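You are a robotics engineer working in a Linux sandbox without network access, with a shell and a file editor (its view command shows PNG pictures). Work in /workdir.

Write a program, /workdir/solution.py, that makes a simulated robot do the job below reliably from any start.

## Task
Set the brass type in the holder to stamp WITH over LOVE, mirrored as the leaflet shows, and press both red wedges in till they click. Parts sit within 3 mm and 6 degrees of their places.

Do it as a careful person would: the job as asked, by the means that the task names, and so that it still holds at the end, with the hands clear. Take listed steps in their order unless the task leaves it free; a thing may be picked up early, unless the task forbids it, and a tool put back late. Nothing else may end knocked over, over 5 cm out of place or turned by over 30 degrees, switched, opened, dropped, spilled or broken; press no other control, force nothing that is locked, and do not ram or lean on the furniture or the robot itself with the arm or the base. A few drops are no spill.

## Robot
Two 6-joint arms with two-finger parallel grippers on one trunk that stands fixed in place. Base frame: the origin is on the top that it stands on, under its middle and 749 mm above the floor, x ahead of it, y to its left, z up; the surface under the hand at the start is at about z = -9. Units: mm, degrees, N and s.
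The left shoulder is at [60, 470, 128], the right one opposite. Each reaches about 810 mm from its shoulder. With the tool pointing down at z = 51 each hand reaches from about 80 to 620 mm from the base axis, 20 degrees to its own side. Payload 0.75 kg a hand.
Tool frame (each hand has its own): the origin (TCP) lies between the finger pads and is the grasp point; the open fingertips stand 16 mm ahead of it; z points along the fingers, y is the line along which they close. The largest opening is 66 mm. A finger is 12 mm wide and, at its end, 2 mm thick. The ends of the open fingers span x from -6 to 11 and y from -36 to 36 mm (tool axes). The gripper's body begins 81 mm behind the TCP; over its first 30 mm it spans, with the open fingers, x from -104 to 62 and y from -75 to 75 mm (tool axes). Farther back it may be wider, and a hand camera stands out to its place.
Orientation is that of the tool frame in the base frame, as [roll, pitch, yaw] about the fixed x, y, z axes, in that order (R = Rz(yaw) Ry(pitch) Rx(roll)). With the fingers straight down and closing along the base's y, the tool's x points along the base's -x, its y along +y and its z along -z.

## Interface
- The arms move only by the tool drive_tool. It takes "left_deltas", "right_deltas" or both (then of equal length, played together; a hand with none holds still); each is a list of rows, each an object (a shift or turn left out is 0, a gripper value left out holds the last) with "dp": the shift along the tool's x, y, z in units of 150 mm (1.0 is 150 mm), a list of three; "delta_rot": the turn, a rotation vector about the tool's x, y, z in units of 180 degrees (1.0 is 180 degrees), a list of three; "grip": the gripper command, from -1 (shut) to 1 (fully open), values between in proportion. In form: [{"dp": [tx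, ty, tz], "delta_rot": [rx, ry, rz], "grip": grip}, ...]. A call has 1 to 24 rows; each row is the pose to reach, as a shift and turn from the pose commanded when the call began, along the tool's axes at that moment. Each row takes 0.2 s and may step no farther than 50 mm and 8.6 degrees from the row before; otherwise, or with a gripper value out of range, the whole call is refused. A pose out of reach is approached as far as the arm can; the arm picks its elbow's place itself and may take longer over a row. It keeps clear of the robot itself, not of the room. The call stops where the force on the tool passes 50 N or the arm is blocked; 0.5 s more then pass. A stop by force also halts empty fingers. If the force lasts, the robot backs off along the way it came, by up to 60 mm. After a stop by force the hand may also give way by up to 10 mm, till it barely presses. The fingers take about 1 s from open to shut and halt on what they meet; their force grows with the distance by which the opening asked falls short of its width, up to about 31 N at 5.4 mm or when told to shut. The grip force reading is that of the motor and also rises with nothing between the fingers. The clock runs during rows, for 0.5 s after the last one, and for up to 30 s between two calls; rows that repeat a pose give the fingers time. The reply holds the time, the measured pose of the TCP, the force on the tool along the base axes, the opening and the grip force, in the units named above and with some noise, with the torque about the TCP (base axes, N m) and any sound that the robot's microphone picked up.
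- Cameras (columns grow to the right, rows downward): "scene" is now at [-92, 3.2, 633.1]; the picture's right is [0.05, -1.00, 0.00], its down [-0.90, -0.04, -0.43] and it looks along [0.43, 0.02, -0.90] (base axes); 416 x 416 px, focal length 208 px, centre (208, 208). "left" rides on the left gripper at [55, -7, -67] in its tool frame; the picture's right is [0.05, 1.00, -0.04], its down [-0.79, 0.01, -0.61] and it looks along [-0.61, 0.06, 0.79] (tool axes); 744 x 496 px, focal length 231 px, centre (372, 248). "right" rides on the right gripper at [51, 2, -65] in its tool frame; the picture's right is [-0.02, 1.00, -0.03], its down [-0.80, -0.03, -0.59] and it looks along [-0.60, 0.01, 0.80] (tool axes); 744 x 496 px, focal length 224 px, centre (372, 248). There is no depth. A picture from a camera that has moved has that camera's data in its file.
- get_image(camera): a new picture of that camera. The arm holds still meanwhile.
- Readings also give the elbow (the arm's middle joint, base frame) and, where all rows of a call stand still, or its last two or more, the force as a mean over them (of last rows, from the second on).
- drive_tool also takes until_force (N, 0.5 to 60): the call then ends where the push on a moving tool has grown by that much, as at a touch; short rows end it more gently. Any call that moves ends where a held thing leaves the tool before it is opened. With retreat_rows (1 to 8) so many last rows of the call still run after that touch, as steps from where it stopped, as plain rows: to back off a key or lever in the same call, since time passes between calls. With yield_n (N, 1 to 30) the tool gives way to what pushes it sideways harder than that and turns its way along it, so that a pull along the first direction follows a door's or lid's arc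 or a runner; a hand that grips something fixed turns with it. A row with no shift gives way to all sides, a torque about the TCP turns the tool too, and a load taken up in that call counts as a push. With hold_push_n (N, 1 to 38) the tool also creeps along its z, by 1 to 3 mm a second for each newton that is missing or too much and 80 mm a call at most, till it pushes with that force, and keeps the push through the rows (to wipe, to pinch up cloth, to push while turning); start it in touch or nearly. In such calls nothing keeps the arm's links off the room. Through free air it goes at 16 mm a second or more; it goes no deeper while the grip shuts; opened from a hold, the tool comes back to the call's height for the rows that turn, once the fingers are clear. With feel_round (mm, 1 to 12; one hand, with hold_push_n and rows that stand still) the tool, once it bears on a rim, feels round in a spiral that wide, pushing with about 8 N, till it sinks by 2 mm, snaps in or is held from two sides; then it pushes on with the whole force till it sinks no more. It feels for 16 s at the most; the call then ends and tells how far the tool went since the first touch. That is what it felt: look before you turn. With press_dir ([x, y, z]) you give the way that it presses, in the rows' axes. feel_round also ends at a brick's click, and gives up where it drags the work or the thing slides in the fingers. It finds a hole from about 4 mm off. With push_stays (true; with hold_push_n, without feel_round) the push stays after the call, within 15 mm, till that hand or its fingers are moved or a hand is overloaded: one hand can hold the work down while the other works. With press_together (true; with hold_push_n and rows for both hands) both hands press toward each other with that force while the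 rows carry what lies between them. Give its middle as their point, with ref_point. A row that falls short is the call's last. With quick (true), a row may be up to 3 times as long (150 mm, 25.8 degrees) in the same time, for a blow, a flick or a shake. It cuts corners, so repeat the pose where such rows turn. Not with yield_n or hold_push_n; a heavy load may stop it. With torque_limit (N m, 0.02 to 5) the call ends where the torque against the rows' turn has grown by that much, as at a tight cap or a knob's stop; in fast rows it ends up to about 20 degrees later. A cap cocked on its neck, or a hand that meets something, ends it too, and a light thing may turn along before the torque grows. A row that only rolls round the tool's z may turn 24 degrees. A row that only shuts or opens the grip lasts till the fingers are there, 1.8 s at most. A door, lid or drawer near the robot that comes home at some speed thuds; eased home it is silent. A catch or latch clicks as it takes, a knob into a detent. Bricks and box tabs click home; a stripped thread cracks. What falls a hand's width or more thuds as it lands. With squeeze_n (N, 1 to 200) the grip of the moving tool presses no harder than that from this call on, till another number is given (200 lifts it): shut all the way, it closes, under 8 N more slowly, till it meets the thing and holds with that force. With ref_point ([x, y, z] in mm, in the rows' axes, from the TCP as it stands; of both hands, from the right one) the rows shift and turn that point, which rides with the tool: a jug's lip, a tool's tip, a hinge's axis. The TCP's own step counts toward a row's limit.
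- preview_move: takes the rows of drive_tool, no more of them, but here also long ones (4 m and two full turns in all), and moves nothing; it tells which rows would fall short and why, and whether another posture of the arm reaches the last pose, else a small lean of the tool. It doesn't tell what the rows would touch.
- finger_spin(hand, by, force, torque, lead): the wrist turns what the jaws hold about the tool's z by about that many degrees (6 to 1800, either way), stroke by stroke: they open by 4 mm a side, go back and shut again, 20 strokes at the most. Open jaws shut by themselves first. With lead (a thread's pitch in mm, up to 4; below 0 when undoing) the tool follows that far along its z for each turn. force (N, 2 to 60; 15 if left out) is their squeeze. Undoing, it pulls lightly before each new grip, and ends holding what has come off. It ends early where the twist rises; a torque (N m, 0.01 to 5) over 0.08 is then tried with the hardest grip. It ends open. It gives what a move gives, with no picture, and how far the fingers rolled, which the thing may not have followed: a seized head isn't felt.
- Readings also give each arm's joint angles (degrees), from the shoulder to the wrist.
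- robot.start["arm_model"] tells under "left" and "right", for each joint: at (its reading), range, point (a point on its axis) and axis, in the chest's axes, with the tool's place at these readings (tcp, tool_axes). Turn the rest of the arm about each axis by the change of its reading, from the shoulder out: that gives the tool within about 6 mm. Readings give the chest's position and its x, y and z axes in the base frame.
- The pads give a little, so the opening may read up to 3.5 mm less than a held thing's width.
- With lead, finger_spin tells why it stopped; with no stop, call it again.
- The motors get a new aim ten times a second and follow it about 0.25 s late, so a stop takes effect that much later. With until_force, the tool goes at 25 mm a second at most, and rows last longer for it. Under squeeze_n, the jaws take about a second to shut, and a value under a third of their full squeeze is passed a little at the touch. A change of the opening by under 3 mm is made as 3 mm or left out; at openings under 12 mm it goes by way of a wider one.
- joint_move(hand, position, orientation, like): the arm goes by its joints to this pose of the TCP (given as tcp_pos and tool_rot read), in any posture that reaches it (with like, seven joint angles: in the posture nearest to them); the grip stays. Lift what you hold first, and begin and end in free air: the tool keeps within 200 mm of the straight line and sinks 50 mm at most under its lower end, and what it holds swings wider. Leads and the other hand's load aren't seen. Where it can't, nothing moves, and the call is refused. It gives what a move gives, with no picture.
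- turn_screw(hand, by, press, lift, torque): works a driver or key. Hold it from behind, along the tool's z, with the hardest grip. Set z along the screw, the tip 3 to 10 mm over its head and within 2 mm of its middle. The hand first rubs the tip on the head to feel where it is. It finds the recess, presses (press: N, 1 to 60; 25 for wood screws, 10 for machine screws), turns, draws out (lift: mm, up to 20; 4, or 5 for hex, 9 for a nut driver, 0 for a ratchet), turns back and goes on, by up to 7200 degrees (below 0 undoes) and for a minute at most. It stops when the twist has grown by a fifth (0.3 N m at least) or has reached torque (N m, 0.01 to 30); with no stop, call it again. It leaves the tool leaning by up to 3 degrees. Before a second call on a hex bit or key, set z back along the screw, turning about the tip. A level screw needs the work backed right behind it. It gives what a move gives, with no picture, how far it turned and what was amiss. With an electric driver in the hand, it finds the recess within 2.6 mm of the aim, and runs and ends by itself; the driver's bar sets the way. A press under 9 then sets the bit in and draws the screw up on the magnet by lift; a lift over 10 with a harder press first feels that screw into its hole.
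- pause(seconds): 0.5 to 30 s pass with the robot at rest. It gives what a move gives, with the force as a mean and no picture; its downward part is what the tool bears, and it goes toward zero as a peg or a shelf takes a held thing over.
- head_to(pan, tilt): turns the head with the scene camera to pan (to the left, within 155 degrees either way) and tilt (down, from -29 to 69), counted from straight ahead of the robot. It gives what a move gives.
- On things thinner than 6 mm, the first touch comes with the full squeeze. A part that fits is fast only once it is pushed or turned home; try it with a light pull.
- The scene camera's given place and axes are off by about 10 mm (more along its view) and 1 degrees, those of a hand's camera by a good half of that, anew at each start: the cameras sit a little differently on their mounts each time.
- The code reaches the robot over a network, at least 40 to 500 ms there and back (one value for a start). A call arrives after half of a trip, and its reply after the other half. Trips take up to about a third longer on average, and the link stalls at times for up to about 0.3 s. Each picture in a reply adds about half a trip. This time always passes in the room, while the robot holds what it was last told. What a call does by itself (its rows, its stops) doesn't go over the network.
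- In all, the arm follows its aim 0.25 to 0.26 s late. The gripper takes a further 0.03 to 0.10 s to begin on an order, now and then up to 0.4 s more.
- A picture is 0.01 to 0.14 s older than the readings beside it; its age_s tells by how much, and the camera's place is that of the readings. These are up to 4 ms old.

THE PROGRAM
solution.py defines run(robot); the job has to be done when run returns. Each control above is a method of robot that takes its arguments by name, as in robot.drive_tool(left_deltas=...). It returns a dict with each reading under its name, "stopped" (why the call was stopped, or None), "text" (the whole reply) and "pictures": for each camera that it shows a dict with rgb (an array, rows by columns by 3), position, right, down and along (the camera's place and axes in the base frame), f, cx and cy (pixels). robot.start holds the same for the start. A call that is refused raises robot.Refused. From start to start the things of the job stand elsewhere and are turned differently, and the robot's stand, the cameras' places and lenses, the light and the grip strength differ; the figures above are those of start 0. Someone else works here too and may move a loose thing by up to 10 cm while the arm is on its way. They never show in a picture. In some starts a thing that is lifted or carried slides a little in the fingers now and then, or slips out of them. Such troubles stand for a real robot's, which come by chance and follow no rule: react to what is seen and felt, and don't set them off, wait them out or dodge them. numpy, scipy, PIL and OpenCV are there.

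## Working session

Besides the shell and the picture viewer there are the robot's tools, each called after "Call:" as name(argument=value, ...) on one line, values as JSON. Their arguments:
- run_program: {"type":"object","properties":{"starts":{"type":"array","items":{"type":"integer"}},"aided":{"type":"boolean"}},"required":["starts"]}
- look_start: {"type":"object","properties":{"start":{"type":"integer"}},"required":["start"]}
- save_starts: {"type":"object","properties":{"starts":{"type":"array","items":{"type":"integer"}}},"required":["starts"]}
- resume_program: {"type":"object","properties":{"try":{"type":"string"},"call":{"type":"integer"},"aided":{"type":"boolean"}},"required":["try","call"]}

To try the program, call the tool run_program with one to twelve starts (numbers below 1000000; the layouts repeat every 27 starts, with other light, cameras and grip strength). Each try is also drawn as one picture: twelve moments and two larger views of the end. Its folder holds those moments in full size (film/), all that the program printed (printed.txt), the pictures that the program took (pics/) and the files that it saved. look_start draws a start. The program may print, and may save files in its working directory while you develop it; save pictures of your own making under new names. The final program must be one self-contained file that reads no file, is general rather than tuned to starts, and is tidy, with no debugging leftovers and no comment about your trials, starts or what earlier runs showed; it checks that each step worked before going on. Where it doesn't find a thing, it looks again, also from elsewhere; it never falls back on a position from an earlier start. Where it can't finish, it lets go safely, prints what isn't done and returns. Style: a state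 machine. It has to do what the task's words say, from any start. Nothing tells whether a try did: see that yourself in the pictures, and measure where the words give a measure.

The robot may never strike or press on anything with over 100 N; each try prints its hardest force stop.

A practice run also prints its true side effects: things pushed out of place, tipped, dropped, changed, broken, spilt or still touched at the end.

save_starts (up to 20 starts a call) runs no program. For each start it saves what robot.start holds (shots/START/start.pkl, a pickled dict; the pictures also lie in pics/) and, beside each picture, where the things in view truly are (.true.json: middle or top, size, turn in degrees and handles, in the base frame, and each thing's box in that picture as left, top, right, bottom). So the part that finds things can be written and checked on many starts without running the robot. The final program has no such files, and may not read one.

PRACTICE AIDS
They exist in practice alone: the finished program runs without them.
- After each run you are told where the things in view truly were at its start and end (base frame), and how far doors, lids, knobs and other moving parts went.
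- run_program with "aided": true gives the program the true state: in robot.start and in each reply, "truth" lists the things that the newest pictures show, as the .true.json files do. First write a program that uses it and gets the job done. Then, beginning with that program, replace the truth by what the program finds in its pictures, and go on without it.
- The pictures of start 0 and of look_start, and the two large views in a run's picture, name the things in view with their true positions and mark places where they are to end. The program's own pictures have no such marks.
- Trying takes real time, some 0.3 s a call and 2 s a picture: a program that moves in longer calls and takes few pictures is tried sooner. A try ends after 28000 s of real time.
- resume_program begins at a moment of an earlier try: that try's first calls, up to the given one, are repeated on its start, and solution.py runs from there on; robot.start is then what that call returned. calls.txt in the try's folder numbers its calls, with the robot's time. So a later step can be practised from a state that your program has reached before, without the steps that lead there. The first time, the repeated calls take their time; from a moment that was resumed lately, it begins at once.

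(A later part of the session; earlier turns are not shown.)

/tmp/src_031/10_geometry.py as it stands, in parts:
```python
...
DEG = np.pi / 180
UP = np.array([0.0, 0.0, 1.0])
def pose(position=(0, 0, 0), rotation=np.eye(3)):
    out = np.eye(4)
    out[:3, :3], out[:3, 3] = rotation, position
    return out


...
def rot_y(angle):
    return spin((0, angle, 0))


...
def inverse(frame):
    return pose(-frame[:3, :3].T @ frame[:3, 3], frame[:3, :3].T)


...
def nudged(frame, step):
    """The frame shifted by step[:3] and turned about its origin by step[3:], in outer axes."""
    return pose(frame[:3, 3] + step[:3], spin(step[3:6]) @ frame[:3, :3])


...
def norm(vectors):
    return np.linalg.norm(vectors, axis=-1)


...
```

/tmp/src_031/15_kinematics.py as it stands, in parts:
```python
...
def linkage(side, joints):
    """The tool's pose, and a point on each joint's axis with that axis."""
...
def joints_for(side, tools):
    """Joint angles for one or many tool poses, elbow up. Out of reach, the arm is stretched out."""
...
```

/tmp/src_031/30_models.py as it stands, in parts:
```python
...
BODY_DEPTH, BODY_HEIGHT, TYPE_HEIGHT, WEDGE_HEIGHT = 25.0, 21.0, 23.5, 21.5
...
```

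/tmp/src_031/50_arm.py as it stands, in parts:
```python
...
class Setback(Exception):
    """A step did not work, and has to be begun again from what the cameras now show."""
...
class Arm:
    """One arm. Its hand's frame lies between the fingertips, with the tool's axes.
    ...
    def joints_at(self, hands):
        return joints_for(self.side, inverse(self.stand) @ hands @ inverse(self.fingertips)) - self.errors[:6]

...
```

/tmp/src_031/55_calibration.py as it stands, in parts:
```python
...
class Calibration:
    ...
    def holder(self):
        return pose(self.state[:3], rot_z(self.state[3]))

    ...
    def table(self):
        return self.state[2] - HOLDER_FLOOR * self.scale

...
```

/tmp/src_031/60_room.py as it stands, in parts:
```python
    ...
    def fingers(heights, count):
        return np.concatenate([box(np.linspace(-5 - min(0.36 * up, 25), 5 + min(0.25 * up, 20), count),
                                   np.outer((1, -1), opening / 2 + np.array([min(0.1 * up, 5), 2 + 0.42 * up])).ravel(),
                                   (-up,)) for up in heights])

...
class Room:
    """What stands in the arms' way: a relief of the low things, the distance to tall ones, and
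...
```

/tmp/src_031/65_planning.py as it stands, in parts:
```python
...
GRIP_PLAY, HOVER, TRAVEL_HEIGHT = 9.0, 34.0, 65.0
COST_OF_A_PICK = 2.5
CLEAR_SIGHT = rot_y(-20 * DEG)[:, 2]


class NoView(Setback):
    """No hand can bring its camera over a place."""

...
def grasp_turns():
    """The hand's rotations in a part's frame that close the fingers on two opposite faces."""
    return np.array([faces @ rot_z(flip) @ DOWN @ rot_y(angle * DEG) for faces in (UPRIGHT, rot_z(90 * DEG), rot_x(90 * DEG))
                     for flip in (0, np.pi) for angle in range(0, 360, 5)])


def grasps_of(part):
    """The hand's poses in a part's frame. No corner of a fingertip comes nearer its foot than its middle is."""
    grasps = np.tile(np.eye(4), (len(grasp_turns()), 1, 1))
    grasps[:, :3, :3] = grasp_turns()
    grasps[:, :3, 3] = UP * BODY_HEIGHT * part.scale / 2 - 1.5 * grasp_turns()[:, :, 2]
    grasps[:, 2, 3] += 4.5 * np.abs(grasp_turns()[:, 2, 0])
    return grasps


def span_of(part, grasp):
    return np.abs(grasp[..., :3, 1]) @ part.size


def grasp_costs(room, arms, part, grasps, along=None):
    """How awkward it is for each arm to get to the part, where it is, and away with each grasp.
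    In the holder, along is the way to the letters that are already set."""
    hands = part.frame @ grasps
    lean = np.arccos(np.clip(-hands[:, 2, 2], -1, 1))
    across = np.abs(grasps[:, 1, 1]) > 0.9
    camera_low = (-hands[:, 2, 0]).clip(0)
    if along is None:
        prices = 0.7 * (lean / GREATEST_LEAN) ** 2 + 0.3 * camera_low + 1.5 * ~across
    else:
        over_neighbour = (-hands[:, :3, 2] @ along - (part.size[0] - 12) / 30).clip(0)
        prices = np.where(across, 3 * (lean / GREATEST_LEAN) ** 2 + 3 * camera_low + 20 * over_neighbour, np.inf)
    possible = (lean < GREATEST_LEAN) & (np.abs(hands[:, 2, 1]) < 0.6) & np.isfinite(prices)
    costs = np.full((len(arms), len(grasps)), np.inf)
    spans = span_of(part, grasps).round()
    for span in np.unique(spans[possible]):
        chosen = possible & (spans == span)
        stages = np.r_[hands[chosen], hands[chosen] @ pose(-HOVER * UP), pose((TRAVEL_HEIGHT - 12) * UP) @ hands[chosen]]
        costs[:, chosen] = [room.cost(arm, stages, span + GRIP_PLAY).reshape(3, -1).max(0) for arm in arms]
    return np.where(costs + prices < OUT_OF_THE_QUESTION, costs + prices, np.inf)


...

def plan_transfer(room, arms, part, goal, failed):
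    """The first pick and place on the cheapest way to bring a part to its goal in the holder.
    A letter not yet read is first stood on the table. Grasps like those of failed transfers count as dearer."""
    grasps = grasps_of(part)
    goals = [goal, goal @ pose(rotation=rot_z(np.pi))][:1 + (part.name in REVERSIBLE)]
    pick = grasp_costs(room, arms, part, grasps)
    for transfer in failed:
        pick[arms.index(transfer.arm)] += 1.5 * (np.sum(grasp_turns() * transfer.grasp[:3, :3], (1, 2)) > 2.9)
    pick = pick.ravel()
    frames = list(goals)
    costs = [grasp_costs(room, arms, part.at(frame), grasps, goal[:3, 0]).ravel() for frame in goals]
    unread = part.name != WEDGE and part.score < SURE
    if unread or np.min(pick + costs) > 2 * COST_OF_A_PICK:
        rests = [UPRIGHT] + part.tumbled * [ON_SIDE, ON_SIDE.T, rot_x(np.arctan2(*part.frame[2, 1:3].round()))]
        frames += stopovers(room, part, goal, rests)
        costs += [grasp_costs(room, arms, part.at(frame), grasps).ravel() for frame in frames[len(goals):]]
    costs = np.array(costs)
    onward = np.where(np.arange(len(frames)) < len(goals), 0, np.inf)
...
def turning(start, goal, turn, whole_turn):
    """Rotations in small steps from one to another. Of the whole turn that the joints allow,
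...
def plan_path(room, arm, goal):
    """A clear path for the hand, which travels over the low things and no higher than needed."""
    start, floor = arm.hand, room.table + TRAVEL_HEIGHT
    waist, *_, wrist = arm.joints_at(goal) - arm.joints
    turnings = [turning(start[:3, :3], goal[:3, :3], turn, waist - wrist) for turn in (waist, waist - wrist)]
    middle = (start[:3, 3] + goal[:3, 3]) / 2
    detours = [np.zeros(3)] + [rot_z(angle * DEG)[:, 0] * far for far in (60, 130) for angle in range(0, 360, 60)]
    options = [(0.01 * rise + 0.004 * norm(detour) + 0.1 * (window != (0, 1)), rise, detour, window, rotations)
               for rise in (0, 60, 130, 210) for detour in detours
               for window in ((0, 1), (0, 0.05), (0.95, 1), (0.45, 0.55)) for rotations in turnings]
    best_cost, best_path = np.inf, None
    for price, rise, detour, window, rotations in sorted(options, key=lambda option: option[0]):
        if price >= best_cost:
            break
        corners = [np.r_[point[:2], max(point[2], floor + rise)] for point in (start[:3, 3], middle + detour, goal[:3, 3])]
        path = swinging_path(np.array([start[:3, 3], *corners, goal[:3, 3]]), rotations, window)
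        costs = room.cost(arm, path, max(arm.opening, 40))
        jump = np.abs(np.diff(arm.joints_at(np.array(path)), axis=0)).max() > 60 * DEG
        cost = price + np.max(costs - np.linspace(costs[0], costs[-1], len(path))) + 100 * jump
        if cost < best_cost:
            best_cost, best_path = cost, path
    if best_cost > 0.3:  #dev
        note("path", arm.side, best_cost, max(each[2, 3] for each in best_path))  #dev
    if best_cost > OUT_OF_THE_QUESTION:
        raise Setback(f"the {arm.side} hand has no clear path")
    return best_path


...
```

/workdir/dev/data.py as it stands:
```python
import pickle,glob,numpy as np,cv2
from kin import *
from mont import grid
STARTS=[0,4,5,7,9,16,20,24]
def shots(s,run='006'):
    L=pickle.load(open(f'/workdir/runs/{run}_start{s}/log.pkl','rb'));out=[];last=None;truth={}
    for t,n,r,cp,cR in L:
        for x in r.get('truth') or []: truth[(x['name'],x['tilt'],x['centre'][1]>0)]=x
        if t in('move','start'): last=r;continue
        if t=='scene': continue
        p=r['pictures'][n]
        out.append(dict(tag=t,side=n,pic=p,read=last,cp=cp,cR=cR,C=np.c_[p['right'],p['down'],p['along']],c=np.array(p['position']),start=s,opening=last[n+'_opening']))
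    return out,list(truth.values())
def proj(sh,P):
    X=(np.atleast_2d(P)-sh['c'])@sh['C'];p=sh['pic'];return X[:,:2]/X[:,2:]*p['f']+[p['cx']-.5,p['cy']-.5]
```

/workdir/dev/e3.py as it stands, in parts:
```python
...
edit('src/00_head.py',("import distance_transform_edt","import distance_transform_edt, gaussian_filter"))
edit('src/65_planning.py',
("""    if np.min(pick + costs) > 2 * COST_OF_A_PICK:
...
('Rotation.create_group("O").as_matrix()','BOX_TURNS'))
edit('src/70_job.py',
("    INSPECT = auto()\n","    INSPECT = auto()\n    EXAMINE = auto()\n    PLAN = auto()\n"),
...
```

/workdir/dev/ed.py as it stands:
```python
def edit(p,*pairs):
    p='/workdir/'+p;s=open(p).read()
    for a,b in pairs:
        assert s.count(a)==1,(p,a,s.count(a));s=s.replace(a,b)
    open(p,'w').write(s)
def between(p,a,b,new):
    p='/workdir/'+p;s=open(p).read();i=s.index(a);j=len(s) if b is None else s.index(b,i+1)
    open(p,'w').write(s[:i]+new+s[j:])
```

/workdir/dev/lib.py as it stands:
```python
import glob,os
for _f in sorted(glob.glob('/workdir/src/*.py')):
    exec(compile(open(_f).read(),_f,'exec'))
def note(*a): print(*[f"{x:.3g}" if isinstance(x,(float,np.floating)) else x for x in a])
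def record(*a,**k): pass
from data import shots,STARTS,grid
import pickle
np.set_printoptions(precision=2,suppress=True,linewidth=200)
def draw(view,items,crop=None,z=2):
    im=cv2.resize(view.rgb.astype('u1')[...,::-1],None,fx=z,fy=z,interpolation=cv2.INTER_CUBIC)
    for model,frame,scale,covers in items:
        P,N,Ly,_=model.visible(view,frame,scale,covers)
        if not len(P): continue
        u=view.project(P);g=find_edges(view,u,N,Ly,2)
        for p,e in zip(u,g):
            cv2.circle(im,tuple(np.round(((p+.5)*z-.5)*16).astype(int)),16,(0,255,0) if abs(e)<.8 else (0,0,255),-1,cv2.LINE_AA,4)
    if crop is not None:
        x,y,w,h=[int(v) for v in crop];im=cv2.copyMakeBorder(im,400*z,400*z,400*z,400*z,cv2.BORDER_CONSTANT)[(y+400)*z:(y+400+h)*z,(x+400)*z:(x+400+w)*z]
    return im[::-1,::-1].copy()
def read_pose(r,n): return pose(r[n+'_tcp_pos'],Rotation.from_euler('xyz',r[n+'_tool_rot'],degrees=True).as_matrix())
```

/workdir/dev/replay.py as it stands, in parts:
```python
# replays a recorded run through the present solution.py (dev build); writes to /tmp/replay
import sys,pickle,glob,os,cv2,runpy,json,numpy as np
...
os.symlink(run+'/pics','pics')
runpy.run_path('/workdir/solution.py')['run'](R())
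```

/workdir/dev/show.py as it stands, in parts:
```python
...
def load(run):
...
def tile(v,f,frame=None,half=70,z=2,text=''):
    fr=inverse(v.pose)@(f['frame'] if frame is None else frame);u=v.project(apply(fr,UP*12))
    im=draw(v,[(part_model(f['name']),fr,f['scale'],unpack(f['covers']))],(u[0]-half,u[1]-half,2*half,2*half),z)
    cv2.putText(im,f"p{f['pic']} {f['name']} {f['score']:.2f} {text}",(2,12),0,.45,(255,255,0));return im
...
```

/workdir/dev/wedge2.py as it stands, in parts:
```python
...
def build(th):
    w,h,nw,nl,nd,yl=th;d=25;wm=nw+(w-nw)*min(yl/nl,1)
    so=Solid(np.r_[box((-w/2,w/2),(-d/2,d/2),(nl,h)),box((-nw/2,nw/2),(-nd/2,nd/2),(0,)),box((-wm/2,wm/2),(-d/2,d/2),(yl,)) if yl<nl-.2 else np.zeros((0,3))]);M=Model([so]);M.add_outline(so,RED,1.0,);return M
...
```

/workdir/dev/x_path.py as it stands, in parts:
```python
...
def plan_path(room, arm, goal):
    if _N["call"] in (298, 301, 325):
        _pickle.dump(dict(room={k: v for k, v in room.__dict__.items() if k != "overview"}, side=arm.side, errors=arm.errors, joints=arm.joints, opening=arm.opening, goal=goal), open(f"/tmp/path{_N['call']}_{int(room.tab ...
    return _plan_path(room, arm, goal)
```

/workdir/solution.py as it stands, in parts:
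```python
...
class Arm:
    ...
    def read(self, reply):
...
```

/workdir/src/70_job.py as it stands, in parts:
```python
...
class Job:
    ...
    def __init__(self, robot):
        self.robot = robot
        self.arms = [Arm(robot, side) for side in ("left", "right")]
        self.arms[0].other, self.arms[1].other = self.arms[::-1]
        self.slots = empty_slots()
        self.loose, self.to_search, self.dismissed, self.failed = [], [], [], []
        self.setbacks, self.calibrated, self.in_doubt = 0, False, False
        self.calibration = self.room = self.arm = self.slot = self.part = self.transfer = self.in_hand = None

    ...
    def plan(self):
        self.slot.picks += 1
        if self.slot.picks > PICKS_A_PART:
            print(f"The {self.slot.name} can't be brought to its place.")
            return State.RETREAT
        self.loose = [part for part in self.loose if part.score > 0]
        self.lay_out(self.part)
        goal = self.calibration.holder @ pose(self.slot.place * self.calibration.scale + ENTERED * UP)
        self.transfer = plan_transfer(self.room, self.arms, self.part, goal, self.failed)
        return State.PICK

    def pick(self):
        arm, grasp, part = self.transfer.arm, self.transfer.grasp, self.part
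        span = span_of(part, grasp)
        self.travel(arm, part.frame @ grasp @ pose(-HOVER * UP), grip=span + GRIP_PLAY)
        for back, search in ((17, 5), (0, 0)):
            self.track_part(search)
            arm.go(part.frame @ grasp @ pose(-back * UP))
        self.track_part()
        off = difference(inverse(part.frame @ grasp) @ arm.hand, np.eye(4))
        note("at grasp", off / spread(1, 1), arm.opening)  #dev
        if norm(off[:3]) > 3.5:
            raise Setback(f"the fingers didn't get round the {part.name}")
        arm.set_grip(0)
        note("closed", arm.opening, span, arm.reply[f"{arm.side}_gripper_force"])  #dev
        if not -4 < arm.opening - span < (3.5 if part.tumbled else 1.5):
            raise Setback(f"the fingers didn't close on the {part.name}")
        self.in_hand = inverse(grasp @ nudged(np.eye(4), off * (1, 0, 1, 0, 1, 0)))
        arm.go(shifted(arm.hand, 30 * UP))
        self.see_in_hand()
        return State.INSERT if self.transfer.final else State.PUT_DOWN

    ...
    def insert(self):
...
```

```bash
cd /workdir/dev && cat > p1.py <<'E'
from lib import *
import lib
lib.OUT_OF_THE_QUESTION=40
for f in sorted(glob.glob('/tmp/path*.pkl')):
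    d=pickle.load(open(f,'rb'));room=Room.__new__(Room);room.__dict__=d['room']
    arm=Arm.__new__(Arm);arm.__dict__.update(side=d['side'],errors=d['errors'],joints=d['joints'],opening=d['opening'])
    seen=[];c0=Room.cost
    def cost(self,a,h,o):
        c=c0(self,a,h,o);seen.append((np.max(c-np.linspace(c[0],c[-1],len(c)))+100*(np.abs(np.diff(a.joints_at(np.array(h)),axis=0)).max()>60*DEG),h,c));return c
    Room.cost=cost
    try: plan_path(room,arm,d['goal'])
    except Setback: pass
    Room.cost=c0
    b,h,c=min(seen,key=lambda s:s[0]);print(f,b)
    for hh,cc in zip(h,c): print(hh[:3,3],hh[:3,2],(arm.joints_at(hh)/DEG).round(),cc.round(1))
E
python3 p1.py
```

```text
path left 44.8 57.9
/tmp/path298_-706.pkl 44.82644911736995
[154.81 188.91  44.79] [-0.32 -0.08 -0.94] [-59.   1. 125. -20.  61. 155.] 0.1
[154.81 188.91  57.94] [-0.32 -0.08 -0.94] [-59.  -0. 124. -19.  63. 154.] 0.1
[154.45 188.43  57.94] [-0.28 -0.08 -0.96] [-61.  -1. 125. -17.  61. 145.] 0.1
[154.09 187.96  57.94] [-0.24 -0.09 -0.97] [-62.  -2. 125. -15.  59. 136.] 0.1
[153.73 187.49  57.94] [-0.19 -0.1  -0.98] [-64.  -4. 126. -13.  57. 127.] 0.1
[153.37 187.01  57.94] [-0.15 -0.11 -0.98] [-66.  -5. 127. -11.  55. 118.] 0.1
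[153.   186.54  57.94] [-0.11 -0.12 -0.99] [-67.  -6. 128.  -9.  53. 108.] 0.1
[152.64 186.07  57.94] [-0.06 -0.14 -0.99] [-69.  -7. 130.  -6.  51.  99.] 0.1
[152.28 185.6   57.94] [-0.02 -0.15 -0.99] [-71.  -8. 131.  -4.  49.  89.] 0.0
[151.92 185.12  57.94] [ 0.02 -0.17 -0.98] [-72.  -9. 132.  -1.  47.  79.] 0.0
[151.56 184.65  57.94] [ 0.06 -0.19 -0.98] [-74. -10. 133.   2.  44.  69.] 0.0
[151.19 184.18  57.94] [ 0.1  -0.22 -0.97] [-75. -11. 135.   5.  42.  59.] 0.0
[150.83 183.7   57.94] [ 0.13 -0.24 -0.96] [-77. -12. 136.   8.  40.  48.] 0.0
[150.47 183.23  57.94] [ 0.17 -0.27 -0.95] [-78. -13. 138.  12.  38.  37.] 0.0
[150.11 182.76  57.94] [ 0.2  -0.3  -0.93] [-80. -14. 139.  16.  35.  26.] 0.0
[149.75 182.28  57.94] [ 0.23 -0.33 -0.92] [-81. -14. 141.  20.  33.  14.] 0.0
[149.39 181.81  57.94] [ 0.26 -0.36 -0.9 ] [-82. -15. 142.  25.  31.   2.] 0.0
[149.02 181.34  57.94] [ 0.28 -0.39 -0.88] [-84. -16. 144.  31.  29. -11.] 0.0
[148.66 180.87  57.94] [ 0.31 -0.42 -0.85] [-85. -17. 146.  37.  27. -25.] 0.1
[148.3  180.39  57.94] [ 0.33 -0.46 -0.83] [-86. -17. 148.  45.  25. -39.] 0.2
[147.94 179.92  57.94] [ 0.35 -0.49 -0.8 ] [-87. -18. 150.  53.  24. -55.] 0.4
[147.61 179.49  57.94] [ 0.36 -0.52 -0.77] [-88. -18. 151.  62.  23. -70.] 0.5
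[147.58 179.45  57.94] [ 0.37 -0.52 -0.77] [-88. -18. 151.  63.  23. -72.] 0.5
[147.22 178.97  57.94] [ 0.38 -0.56 -0.74] [-89. -18. 153.  74.  22. -90.] 0.6
[146.85 178.5   57.94] [ 0.39 -0.59 -0.7 ] [ -90.  -18.  155.   85.   23. -109.] 0.6
[132.42 159.64  57.94] [ 0.39 -0.59 -0.7 ] [ -94.  -14.  152.   84.   26. -111.] 0.3
[117.23 139.78  57.94] [ 0.39 -0.59 -0.7 ] [ -98.  -10.  148.   82.   28. -112.] 0.1
[102.05 119.92  57.94] [ 0.39 -0.59 -0.7 ] [-101.   -6.  144.   80.   30. -112.] 0.1
[ 86.86 100.07  57.94] [ 0.39 -0.59 -0.7 ] [-104.   -2.  139.   78.   32. -112.] 0.1
[78.94 89.72 57.94] [ 0.39 -0.59 -0.7 ] [-105.   -0.  137.   76.   33. -112.] 0.1
[ 83.67 100.72  57.94] [ 0.39 -0.59 -0.7 ] [-105.   -2.  139.   77.   33. -112.] 0.1
[ 93.53 123.68  57.94] [ 0.39 -0.59 -0.7 ] [-104.   -6.  144.   79.   32. -113.] 0.1
[103.4  146.65  57.94] [ 0.39 -0.59 -0.7 ] [-102.  -11.  149.   80.   31. -113.] 0.1
[113.27 169.62  57.94] [ 0.39 -0.59 -0.7 ] [-101.  -16.  153.   80.   30. -112.] 0.1
[123.14 192.59  57.94] [ 0.39 -0.59 -0.7 ] [ -99.  -21.  158.   79.   29. -110.] 0.1
[133.01 215.56  57.94] [ 0.39 -0.59 -0.7 ] [ -96.  -27.  162.   77.   27. -105.] 44.3
[133.07 215.69  57.94] [ 0.39 -0.59 -0.7 ] [ -96.  -27.  162.   77.   27. -105.] 45.2
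[133.07 215.69  33.08] [ 0.39 -0.59 -0.7 ] [ -96.  -20.  164.   96.   26. -126.] 0.4
[133.07 215.69  25.32] [ 0.39 -0.59 -0.7 ] [ -96.  -17.  165.  102.   27. -133.] 0.4
path left 29.9 57.9
/tmp/path301_-706.pkl 29.915515058038366
[138.99 191.95  47.55] [ 0.05 -0.07 -1.  ] [-76.  -7. 132.   4.  50. 157.] 0.1
[138.99 191.95  57.94] [ 0.05 -0.07 -1.  ] [-76.  -8. 131.   4.  52. 157.] 0.1
[124.64 194.69  57.94] [ 0.05 -0.07 -1.  ] [-79.  -9. 132.   4.  52. 154.] 0.1
[100.08 199.38  57.94] [ 0.05 -0.07 -1.  ] [-85. -11. 133.   5.  53. 148.] 0.1
[ 84.88 202.28  57.94] [ 0.05 -0.07 -1.  ] [-88. -11. 134.   5.  53. 144.] 0.1
[ 84.38 202.38  57.94] [ 0.07 -0.09 -0.99] [-89. -12. 135.   7.  52. 134.] 0.1
[ 83.88 202.47  57.94] [ 0.1  -0.11 -0.99] [-91. -13. 136.   9.  51. 124.] 0.1
[ 83.38 202.57  57.94] [ 0.12 -0.13 -0.98] [-92. -13. 137.  11.  49. 114.] 0.1
[ 82.88 202.67  57.94] [ 0.15 -0.15 -0.98] [-94. -14. 138.  13.  48. 104.] 0.1
[ 82.38 202.76  57.94] [ 0.17 -0.17 -0.97] [-95. -14. 138.  16.  47.  93.] 0.1
[ 81.88 202.86  57.94] [ 0.19 -0.19 -0.96] [-96. -15. 139.  18.  46.  83.] 0.0
[ 81.38 202.95  57.94] [ 0.21 -0.21 -0.95] [-98. -15. 140.  21.  46.  72.] 0.0
[ 80.88 203.05  57.94] [ 0.23 -0.23 -0.94] [-99. -16. 141.  24.  45.  61.] 0.0
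[ 80.37 203.14  57.94] [ 0.25 -0.26 -0.93] [-101.  -16.  142.   26.   44.   50.] 0.0
[ 79.87 203.24  57.94] [ 0.27 -0.28 -0.92] [-102.  -17.  143.   29.   43.   40.] 0.0
[ 79.37 203.34  57.94] [ 0.28 -0.3  -0.91] [-103.  -17.  144.   32.   43.   28.] 0.0
[ 78.87 203.43  57.94] [ 0.3  -0.33 -0.9 ] [-105.  -18.  145.   35.   42.   17.] 0.0
[ 78.37 203.53  57.94] [ 0.31 -0.35 -0.88] [-106.  -18.  146.   38.   42.    6.] 0.0
[ 77.87 203.62  57.94] [ 0.33 -0.38 -0.87] [-107.  -18.  147.   42.   41.   -5.] 0.0
[ 77.37 203.72  57.94] [ 0.34 -0.4  -0.85] [-109.  -18.  148.   45.   41.  -17.] 0.0
[ 76.87 203.81  57.94] [ 0.35 -0.42 -0.83] [-110.  -19.  149.   48.   41.  -28.] 0.0
[ 76.37 203.91  57.94] [ 0.36 -0.45 -0.82] [-111.  -19.  150.   52.   41.  -40.] 0.0
[ 75.87 204.01  57.94] [ 0.37 -0.47 -0.8 ] [-112.  -19.  151.   55.   41.  -52.] 0.0
[ 75.71 204.04  57.94] [ 0.38 -0.48 -0.79] [-113.  -19.  152.   56.   41.  -55.] 0.0
[ 75.89 204.07  57.94] [ 0.38 -0.49 -0.78] [-113.  -19.  152.   57.   41.  -59.] 0.0
[ 76.05 204.11  57.94] [ 0.38 -0.5  -0.78] [-114.  -19.  152.   58.   41.  -63.] 0.0
[ 76.55 204.21  57.94] [ 0.39 -0.52 -0.76] [-114.  -19.  154.   62.   41.  -75.] 0.0
[ 77.05 204.32  57.94] [ 0.4  -0.55 -0.74] [-115.  -20.  155.   66.   41.  -86.] 0.0
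[ 77.55 204.43  57.94] [ 0.4  -0.57 -0.72] [-116.  -20.  156.   69.   41.  -98.] 0.1
[ 78.05 204.53  57.94] [ 0.41 -0.59 -0.69] [-117.  -20.  157.   73.   42. -110.] 0.1
[ 78.55 204.64  57.94] [ 0.41 -0.62 -0.67] [-118.  -20.  159.   77.   42. -122.] 0.1
[100.34 209.28  57.94] [ 0.41 -0.62 -0.67] [-111.  -23.  161.   80.   38. -119.] 0.1
[124.79 214.5   57.94] [ 0.41 -0.62 -0.67] [-101.  -26.  163.   84.   32. -115.] 14.8
[132.42 216.12  57.94] [ 0.41 -0.62 -0.67] [ -98.  -26.  163.   85.   29. -114.] 30.4
[132.42 216.12  40.74] [ 0.41 -0.62 -0.67] [ -98.  -21.  165.   97.   29. -128.] 0.4
[132.42 216.12  24.72] [ 0.41 -0.62 -0.67] [ -98.  -15.  166.  109.   31. -142.] 0.5
path left 144 122
/tmp/path325_-308.pkl 143.0515967092756
[150.3  175.33  35.58] [ 0.35 -0.69 -0.63] [ -83.  -12.  162.  135.   24. -156.] 0.5
[150.3  175.33  60.58] [ 0.35 -0.69 -0.63] [ -83.  -20.  160.  116.   18. -136.] 1.5
[150.3  175.33  85.58] [ 0.35 -0.69 -0.63] [ -83.  -26.  157.   90.   16. -109.] 2.1
[150.3  175.33 110.58] [ 0.35 -0.69 -0.63] [-83. -31. 155.  65.  17. -82.] 1.7
[150.3  175.33 121.91] [ 0.35 -0.69 -0.63] [-83. -33. 153.  56.  19. -73.] 1.3
[155.98 171.39 121.91] [ 0.34 -0.68 -0.65] [-81. -32. 152.  50.  17. -58.] 1.6
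[161.54 167.53 121.91] [ 0.34 -0.67 -0.66] [-79. -30. 150.  44.  16. -43.] 1.9
[161.65 167.45 121.91] [ 0.34 -0.67 -0.66] [-79. -30. 150.  44.  16. -43.] 1.9
[167.32 163.51 121.91] [ 0.33 -0.66 -0.67] [-77. -29. 149.  37.  15. -27.] 2.1
[172.99 159.57 121.91] [ 0.32 -0.66 -0.68] [-75. -27. 147.  30.  15. -10.] 42.3
[178.67 155.63 121.91] [ 0.31 -0.65 -0.7 ] [-73. -26. 146.  23.  15.   6.] 42.3
[182.07 153.27 121.91] [ 0.3  -0.64 -0.7 ] [-72. -25. 145.  18.  15.  16.] 42.3
[184.34 151.69 121.91] [ 0.3  -0.64 -0.71] [-71. -25. 144.  15.  15.  22.] 42.3
[190.01 147.75 121.91] [ 0.29 -0.64 -0.72] [-69. -23. 143.   8.  15.  38.] 2.2
[195.68 143.81 121.91] [ 0.28 -0.63 -0.73] [-68. -22. 141.   2.  16.  53.] 2.1
[201.36 139.87 121.91] [ 0.26 -0.62 -0.73] [-66. -21. 140.  -3.  16.  67.] 1.9
[202.6  139.   121.91] [ 0.26 -0.62 -0.74] [-66. -20. 140.  -5.  17.  71.] 1.8
[207.03 135.93 121.91] [ 0.25 -0.62 -0.74] [-65. -19. 139.  -8.  17.  81.] 1.6
[212.7  131.99 121.91] [ 0.24 -0.62 -0.75] [-63. -18. 137. -13.  18.  94.] 1.4
[218.37 128.05 121.91] [ 0.23 -0.61 -0.76] [-62. -16. 136. -17.  19. 107.] 1.2
[223.13 124.74 121.91] [ 0.22 -0.61 -0.76] [-61. -15. 134. -20.  20. 117.] 1.0
[224.05 124.11 121.91] [ 0.22 -0.61 -0.76] [-61. -15. 134. -20.  21. 119.] 1.0
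[229.72 120.17 121.91] [ 0.2  -0.61 -0.77] [-59. -14. 133. -23.  22. 130.] 0.8
[235.39 116.23 121.91] [ 0.19 -0.61 -0.77] [-58. -12. 131. -26.  23. 141.] 0.6
[241.06 112.29 121.91] [ 0.18 -0.61 -0.77] [-57. -11. 130. -28.  24. 152.] 0.5
[243.67 110.48 121.91] [ 0.17 -0.61 -0.77] [-56. -10. 129. -29.  25. 157.] 0.4
[246.74 108.35 121.91] [ 0.16 -0.61 -0.78] [-56. -10. 128. -30.  25. 163.] 0.7
[249.04 106.75 121.91] [ 0.16 -0.61 -0.78] [-55.  -9. 128. -31.  26. 167.] 1.4
[252.07 109.51 121.91] [ 0.15 -0.61 -0.78] [-54.  -9. 128. -33.  27. 174.] 43.2
[257.17 114.16 121.91] [ 0.14 -0.61 -0.78] [ -52.   -9.  127.  -36.   28. -174.] 43.1
[262.27 118.82 121.91] [ 0.13 -0.61 -0.78] [ -50.   -9.  127.  -38.   30. -163.] 0.5
[262.68 119.18 121.91] [ 0.12 -0.61 -0.78] [ -50.   -9.  127.  -38.   30. -162.] 0.4
[267.38 123.47 121.91] [ 0.11 -0.62 -0.78] [ -48.   -9.  127.  -40.   32. -151.] 0.1
[272.48 128.13 121.91] [ 0.1  -0.62 -0.78] [ -46.   -8.  127.  -42.   33. -140.] 0.1
[277.58 132.78 121.91] [ 0.09 -0.63 -0.77] [ -44.   -8.  127.  -44.   35. -129.] 0.1
[281.15 136.03 121.91] [ 0.08 -0.63 -0.77] [ -43.   -8.  127.  -45.   36. -122.] 0.1
[282.68 137.43 121.91] [ 0.08 -0.63 -0.77] [ -42.   -8.  126.  -46.   36. -119.] 0.1
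[287.78 142.09 121.91] [ 0.07 -0.64 -0.77] [ -40.   -7.  126.  -47.   38. -108.] 0.1
[287.78 142.09 105.9 ] [ 0.07 -0.64 -0.77] [ -40.   -5.  128.  -51.   36. -104.] 0.1
[287.78 142.09  80.9 ] [ 0.07 -0.64 -0.77] [-40.  -2. 130. -57.  32. -97.] 0.1
[287.78 142.09  59.38] [ 0.07 -0.64 -0.77] [-40.   1. 132. -63.  30. -89.] 0.0
```

```bash
cd /workdir && python3 - <<'E'
import sys;sys.path.insert(0,'dev')
from ed import *
between('src/65_planning.py','def grasps_of(part):','def span_of','''def grasps_of(part):
    """The hand's poses in a part's frame. The corners of the fingertips stay above its middle,
    clear of the holder, and reach a little past it from the sides."""
    turns = grasp_turns()
    grasps = np.tile(np.eye(4), (len(turns), 1, 1))
    grasps[:, :3, :3] = turns
    grasps[:, :2, 3] = turns[:, :2, 2] * (2.2 - 4.5 * np.abs(turns[:, :2, 0]))
    grasps[:, 2, 3] = BODY_HEIGHT * part.scale / 2 - 1.5 * turns[:, 2, 2] + 4.5 * np.abs(turns[:, 2, 0])
    return grasps


''')
edit('src/65_planning.py',
("""        stages = np.r_[hands[chosen], hands[chosen] @ pose(-HOVER * UP), pose((TRAVEL_HEIGHT - 12) * UP) @ hands[chosen]]
        costs[:, chosen] = [room.cost(arm, stages, span + GRIP_PLAY).reshape(3, -1).max(0) for arm in arms]
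""","""        stages = np.concatenate([pose(up * UP) @ hands[chosen] @ pose(-back * UP) for up, back in GRASP_STAGES])
        costs[:, chosen] = [room.cost(arm, stages, span + GRIP_PLAY).reshape(len(GRASP_STAGES), -1).max(0) for arm in arms]
"""),
("""COST_OF_A_PICK = 2.5
CLEAR_SIGHT = rot_y(-20 * DEG)[:, 2]
""","""COST_OF_A_PICK = 2.5
CLEAR_SIGHT = rot_y(-20 * DEG)[:, 2]

# The corners of the hand's way to and from a grasp: so far up, and so far back along the fingers.
GRASP_STAGES = ((0, 0), (0, HOVER), (28, HOVER), (53, 0))
"""),
("""def plan_transfer(room, arms, part, goal, failed):
    \"\"\"The first pick and place on the cheapest way to bring a part to its goal in the holder.
    A letter not yet read is first stood on the table. Grasps like those of failed transfers count as dearer.\"\"\"
""","""def plan_transfer(room, arms, part, goal, failed, blocked):
    \"\"\"The first pick and place on the cheapest way to bring a part to its goal in the holder.
    A letter not yet read is first stood on the table. Grasps count as dearer if they are like those
    of failed transfers, or close along an axis of the part on which the fingers were blocked.\"\"\"
"""),
("""    pick = pick.ravel()
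""","""    for axis in blocked:
        pick += 3 * np.abs(grasp_turns()[:, :, 1] @ axis)
    pick = pick.ravel()
"""),
("""    waist, *_, wrist = arm.joints_at(goal) - arm.joints
""","""    ends = np.array([arm.joints, arm.joints_at(goal)])
    waist, wrist = np.diff([ends[:, 0], ends[:, 5] + ends[:, 3] * np.cos(ends[:, 4])]).ravel()
"""))
edit('src/70_job.py',
("self.loose, self.to_search, self.dismissed, self.failed = [], [], [], []","self.loose, self.to_search, self.dismissed, self.failed, self.blocked = [], [], [], [], []"),
("goal, self.failed)","goal, self.failed, self.blocked)"),
("""        if norm(off[:3]) > 3.5:
            raise Setback(f"the fingers didn't get round""","""        self.blocked.append(grasp[:3, 1])
        if norm(off[:3]) > 3.5:
            raise Setback(f"the fingers didn't get round"""),
("""        self.in_hand = inverse(grasp @ nudged(np.eye(4), off * (1, 0, 1, 0, 1, 0)))
""","""        self.in_hand, self.blocked = inverse(grasp @ nudged(np.eye(4), off * (1, 0, 1, 0, 1, 0))), []
"""))
E
cd dev && python3 p1.py | grep -E "path|pkl"; cat > p2.py <<'E'
from lib import *
n=0;diff=0
for run in sorted(glob.glob('/workdir/runs/02[2-5]*')+glob.glob('/workdir/runs/03[14]*')):
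    if not os.path.exists(run+'/log.pkl'): continue
    for m in pickle.load(open(run+'/log.pkl','rb')):
        if m['kind']!='move' or len(m['targets'])<7: continue
        a,b=m['before'],m['targets'][-1];s=m['side'];A,B=linkage(s,a)[0],linkage(s,b)[0]
        ends=np.array([a,b]);waist,w2=np.diff([ends[:,0],ends[:,5]+ends[:,3]*np.cos(ends[:,4])]).ravel();w1=(b-a)[5]
        def bad(w):
            out=[]
            for turn in (waist,waist-w):
                R=turning(A[:3,:3],B[:3,:3],turn,waist-w);P=np.array([pose(p,r) for p,r in zip(np.linspace(A[:3,3],B[:3,3],len(R)),R)])
                out.append(bool(np.abs(np.diff(joints_for(s,P),axis=0)).max()>2.5))
            return out
        n+=1;b1,b2=bad(w1),bad(w2)
        if any(b1) or any(b2): print(os.path.basename(run),m['call'],b1,b2,(a/DEG).round(),(b/DEG).round())
print(n)
E
python3 p2.py
```

```text
path left 44.8 57.9
/tmp/path298_-706.pkl 44.82644911736995
path left 29.9 57.9
/tmp/path301_-706.pkl 29.915515058038366
path left 1.05 61.9
/tmp/path325_-308.pkl 1.042733382050916
023_start1 107 [False, True] [False, False] [-88.  12. 125.  59.  55.  51.] [ -86.   19.  123.   91.   41. -132.]
023_start1 386 [False, True] [False, True] [-59.  24.  90. -16.  72. 151.] [ -90.   14.  129.   85.   41. -129.]
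023_start22 279 [False, False] [False, True] [ 58.  42.  75. -42.  84. 122.] [ 69.  42.  76.  63.  40. -90.]
025_start103 292 [False, False] [False, True] [ 58.  42.  75. -42.  84. 123.] [ 70.  41.  78.  66.  39. -92.]
025_start106 89 [False, True] [False, True] [ -29.   25.  135. -123.   65.  167.] [ -5. -24. 102.  -1. 100.  -3.]
025_start111 292 [False, True] [False, False] [ -69.   48.   60.   -1.  116. -165.] [-42.  15. 116. -80.  32. -75.]
031_start100 451 [False, True] [False, False] [ -52.   13.  129. -100.   28.  126.] [-40.  18. 108. -55.  42. -85.]
031_start115 317 [False, True] [False, False] [ -90.   12.  125.   66.   39. -112.] [-51.  -4. 154. -83.  43. -40.]
034_start117 303 [False, True] [False, True] [-76.  -7. 132.   4.  50. 157.] [ -98.  -15.  166.  109.   31. -142.]
034_start117 313 [False, True] [False, False] [ -93.  -11.  163.  119.   31. -148.] [-41.  15. 113. -55.  39. -85.]
034_start118 317 [False, True] [False, False] [-70.   1. 120.  -3.  63. -12.] [ -89.  -15.  166.  126.   26. -152.]
034_start121 344 [False, True] [False, False] [-108.   10.  128.   46.   67. -137.] [-57.  -4. 141. -82.  23. -75.]
034_start123 312 [False, True] [False, False] [ -92.   11.  131.   85.   42. -133.] [-52.  11. 120. -61.  29. -92.]
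2910
```

```bash
cd /workdir && cat > build.py <<'E'
import glob,sys,re
# usage: build.py final | build.py dev [extra.py]
text="\n\n\n".join(open(f).read().strip("\n") for f in sorted(glob.glob('/workdir/src/*.py')))+"\n"
text=re.sub(r"^# -+ (.*)$",lambda m:"# "+(" "+m.group(1)).rjust(108,"-"),text,flags=re.M)
if sys.argv[1]=='final':
    text="".join(l for l in text.splitlines(True) if not l.rstrip().endswith('#dev'))
else:
    for f in sys.argv[2:]: text+="\n\n"+open(f).read()
    text+=open('/workdir/dev/devtail.py').read()
text=re.sub(r"\n{4,}","\n\n\n",text)
compile(text,'solution.py','exec');open('/workdir/solution.py','w').write(text);print(len(text.splitlines()),'lines')
E
python3 build.py final && awk 'length>120{print FILENAME":"FNR": "length": "$0}' solution.py | cut -d: -f2- ; cat > dev/unused.py <<'E'
import ast,re,collections
src=open('/workdir/solution.py').read();tree=ast.parse(src)
words=collections.Counter()
for n in ast.walk(tree):
    if isinstance(n,ast.Name) and isinstance(n.ctx,ast.Load): words[n.id]+=1
    if isinstance(n,ast.Attribute) and isinstance(n.ctx,ast.Load): words[n.attr]+=1
for n in ast.walk(tree):
    if isinstance(n,(ast.FunctionDef,ast.ClassDef)) and not words[n.name] and not n.name.startswith('__') and not words[n.name.upper()]: print('unused def',n.name)
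    if isinstance(n,ast.Name) and isinstance(n.ctx,ast.Store) and not words[n.id] and n.id!='_': print('unused name',n.id,n.lineno)
    if isinstance(n,ast.Attribute) and isinstance(n.ctx,ast.Store) and not words[n.attr]: print('unused attr',n.attr,n.lineno)
    if isinstance(n,ast.alias) and not words[n.asname or n.name]: print('unused import',n.name)
    if isinstance(n,ast.FunctionDef):
        loads={m.id for m in ast.walk(n) if isinstance(m,ast.Name) and isinstance(m.ctx,ast.Load)}
        for m in ast.walk(n):
            if isinstance(m,ast.Name) and isinstance(m.ctx,ast.Store) and m.id not in loads and m.id!='_': print('unused local',n.name,m.id)
        for a in n.args.args:
            if a.arg not in loads and a.arg not in('self','cls'): print('unused arg',n.name,a.arg)
E
python3 dev/unused.py; grep -n -E "note\(|record\(|#dev|truth|open\(" solution.py
```

```text
2064 lines
209: 121:         return np.uint8((cv2.morphologyEx(yellow, cv2.MORPH_TOPHAT, np.ones((71, 71), np.uint8)) > 0.3) & (yellow > 0.5))
491: 121:     return Solid(np.r_[box((-x, x), (-y, y), (cut_z, height)), rectangle(cut_x - x, x - cut_x, cut_y - y, y - cut_y, 0)])
612: 125:     return np.corrcoef(drawn[inside], sample(view.layers[BRIGHT], view.project(points))[inside] + 1e-3 * drawn[inside])[0, 1]
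667: 124:         windows = np.lib.stride_tricks.sliding_window_view(plan, (31, 31))[rows[batch], columns[batch]].reshape(-1, 31 * 31)
704: 122:     return [np.argwhere(labels == label)[:, ::-1] for label in range(1, count) if stats[label, cv2.CC_STAT_AREA] >= least]
727: 126:         return each.score - 0.05 * (each is not steady) - min(0.025 * norm(difference(each.frame, part.frame)[3:]) / DEG, 0.3)
814: 130:         fits = [fit_part(view, part, in_camera(view, spread(0.7, 2)), hiding, (4, 2.5, 2)) for view, hiding in zip(views, covers)]
882: 121:         top = hull_mask(np.concatenate(map_patches(reshaped(table & (x < 700) & (y < 720), (cv2.MORPH_OPEN, 50)), 8000)))
917: 121:         inner, outer = (cv2.blur(mask.astype(np.float32), size) for mask, size in ((metal, (33, 21)), (other, (55, 41))))
961: 122:     rows = np.r_[0, np.cumsum(np.hypot(norm(steps[:, :3]) / (speed * ROW_TIME), norm(steps[:, 3:]) / (6.5 * DEG)) + 1e-6)]
1018: 127:         return joints_for(self.side, given @ nudged(first, np.mean([difference(each, first) for each in self.read_mounts], 0)))
1054: 123:             self.trail, self.trail_doubt = self.trail + gain @ surprise, self.trail_doubt - gain @ terms @ self.trail_doubt
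1136: 128:                                                 orientation=orientation.tolist(), like=self.reply[f"{self.side}_joint angles"]))
1200: 126:         self.sightings.append((arm, view.given, pose(fit.frame[:3, 3] / self.scale, fit.frame[:3, :3]), np.linalg.inv(noise)))
1225: 121:             shifts = box(*[np.arange(-(far // step), far // step + 1) * step for far, step in zip(reach, (2.5, 2.5, 7))])
1229: 132:         fit = max((fit_model(view, model, guesses[0] @ pose((along, 0, 0)), self.scale, 4 * doubt, (3, 2, 2, 1.5), covers, expected)
1289: 137:         plates = [box((-45, 165), (side * 365, side * ROBOT_HALF_WIDTH), (22,)) for side in (1, -1)] + [box((-55, 55), (-55, 55), (15,))]
1299: 125:         depth = max([cv2.pointPolygonTest(tray.astype(np.float32), (spot[0], spot[1]), True) for tray in self.trays] + [-99])
1368: 125:     return np.array([faces @ rot_z(flip) @ DOWN @ rot_y(angle * DEG) for faces in (UPRIGHT, rot_z(90 * DEG), rot_x(90 * DEG))
1405: 123:         costs[:, chosen] = [room.cost(arm, stages, span + GRIP_PLAY).reshape(len(GRASP_STAGES), -1).max(0) for arm in arms]
1422: 125:     merit = np.minimum(room.clearance(spots + 100 * UP), 170) - 0.2 * (norm(spots - part.middle) + norm(spots - goal[:3, 3]))
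1464: 127:     return Transfer(arms[choice // len(grasps)], grasps[choice % len(grasps)], frames[place], place < len(goals), totals.min())
1483: 124:     return [pose([np.interp(mark, along, axis) for axis in points.T], rotation) for mark, rotation in zip(marks, turned_to)]
1501: 123:         corners = [np.r_[point[:2], max(point[2], floor + rise)] for point in (start[:3, 3], middle + detour, goal[:3, 3])]
1541: 122:         costs = room.cost(arm, hands, 0) + [0.15 * reach for reach, _ in turns] + 0.01 * norm(point - SHOULDERS[arm.side])
1668: 127:         return self.calibration.sight_holder(self.arm, view, [part.solid(1.0).at(inverse(view.pose)) for part in self.parts()])
1694: 124:                 wedge = max((resting_wedge(view, scale, patch.mean(0), ground, covers) for ground in self.grounds_at(spot)),
1747: 127:         seen = fit_part(view, part, in_camera(view, spread(3, (1, 1, 4))), self.covers(view, part.middle, part), search=search)
1875: 127:                     self.loose.append(Part(name, pose(spot - 12 * UP), self.calibration.scale, -norm(spot[:2] - place) / 1000))
1887: 134:         moved = any(each.score >= SURE and (each.name == part.name != WEDGE or norm(each.middle - part.middle) < 15) for each in seen)
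1899: 122:         if self.part is None or self.part.score < 0.55 or any(norm(part.middle - self.part.middle) < 12 for part in near):
1962: 121:             if view is None or self.room.cost(arm, [hand_for(aside, ENTERED)], arm.opening)[0] > self.transfer.cost + 15:
1978: 121:         seated = part.at(pose(slot.place * part.scale, np.round(self.calibration.holder[:3, :3].T @ part.frame[:3, :3])))
2007: 124:         for slot in self.not_seated([slot for slot in self.slots if slot.line == self.slot.line and slot.part is not None]):
unused def run
```

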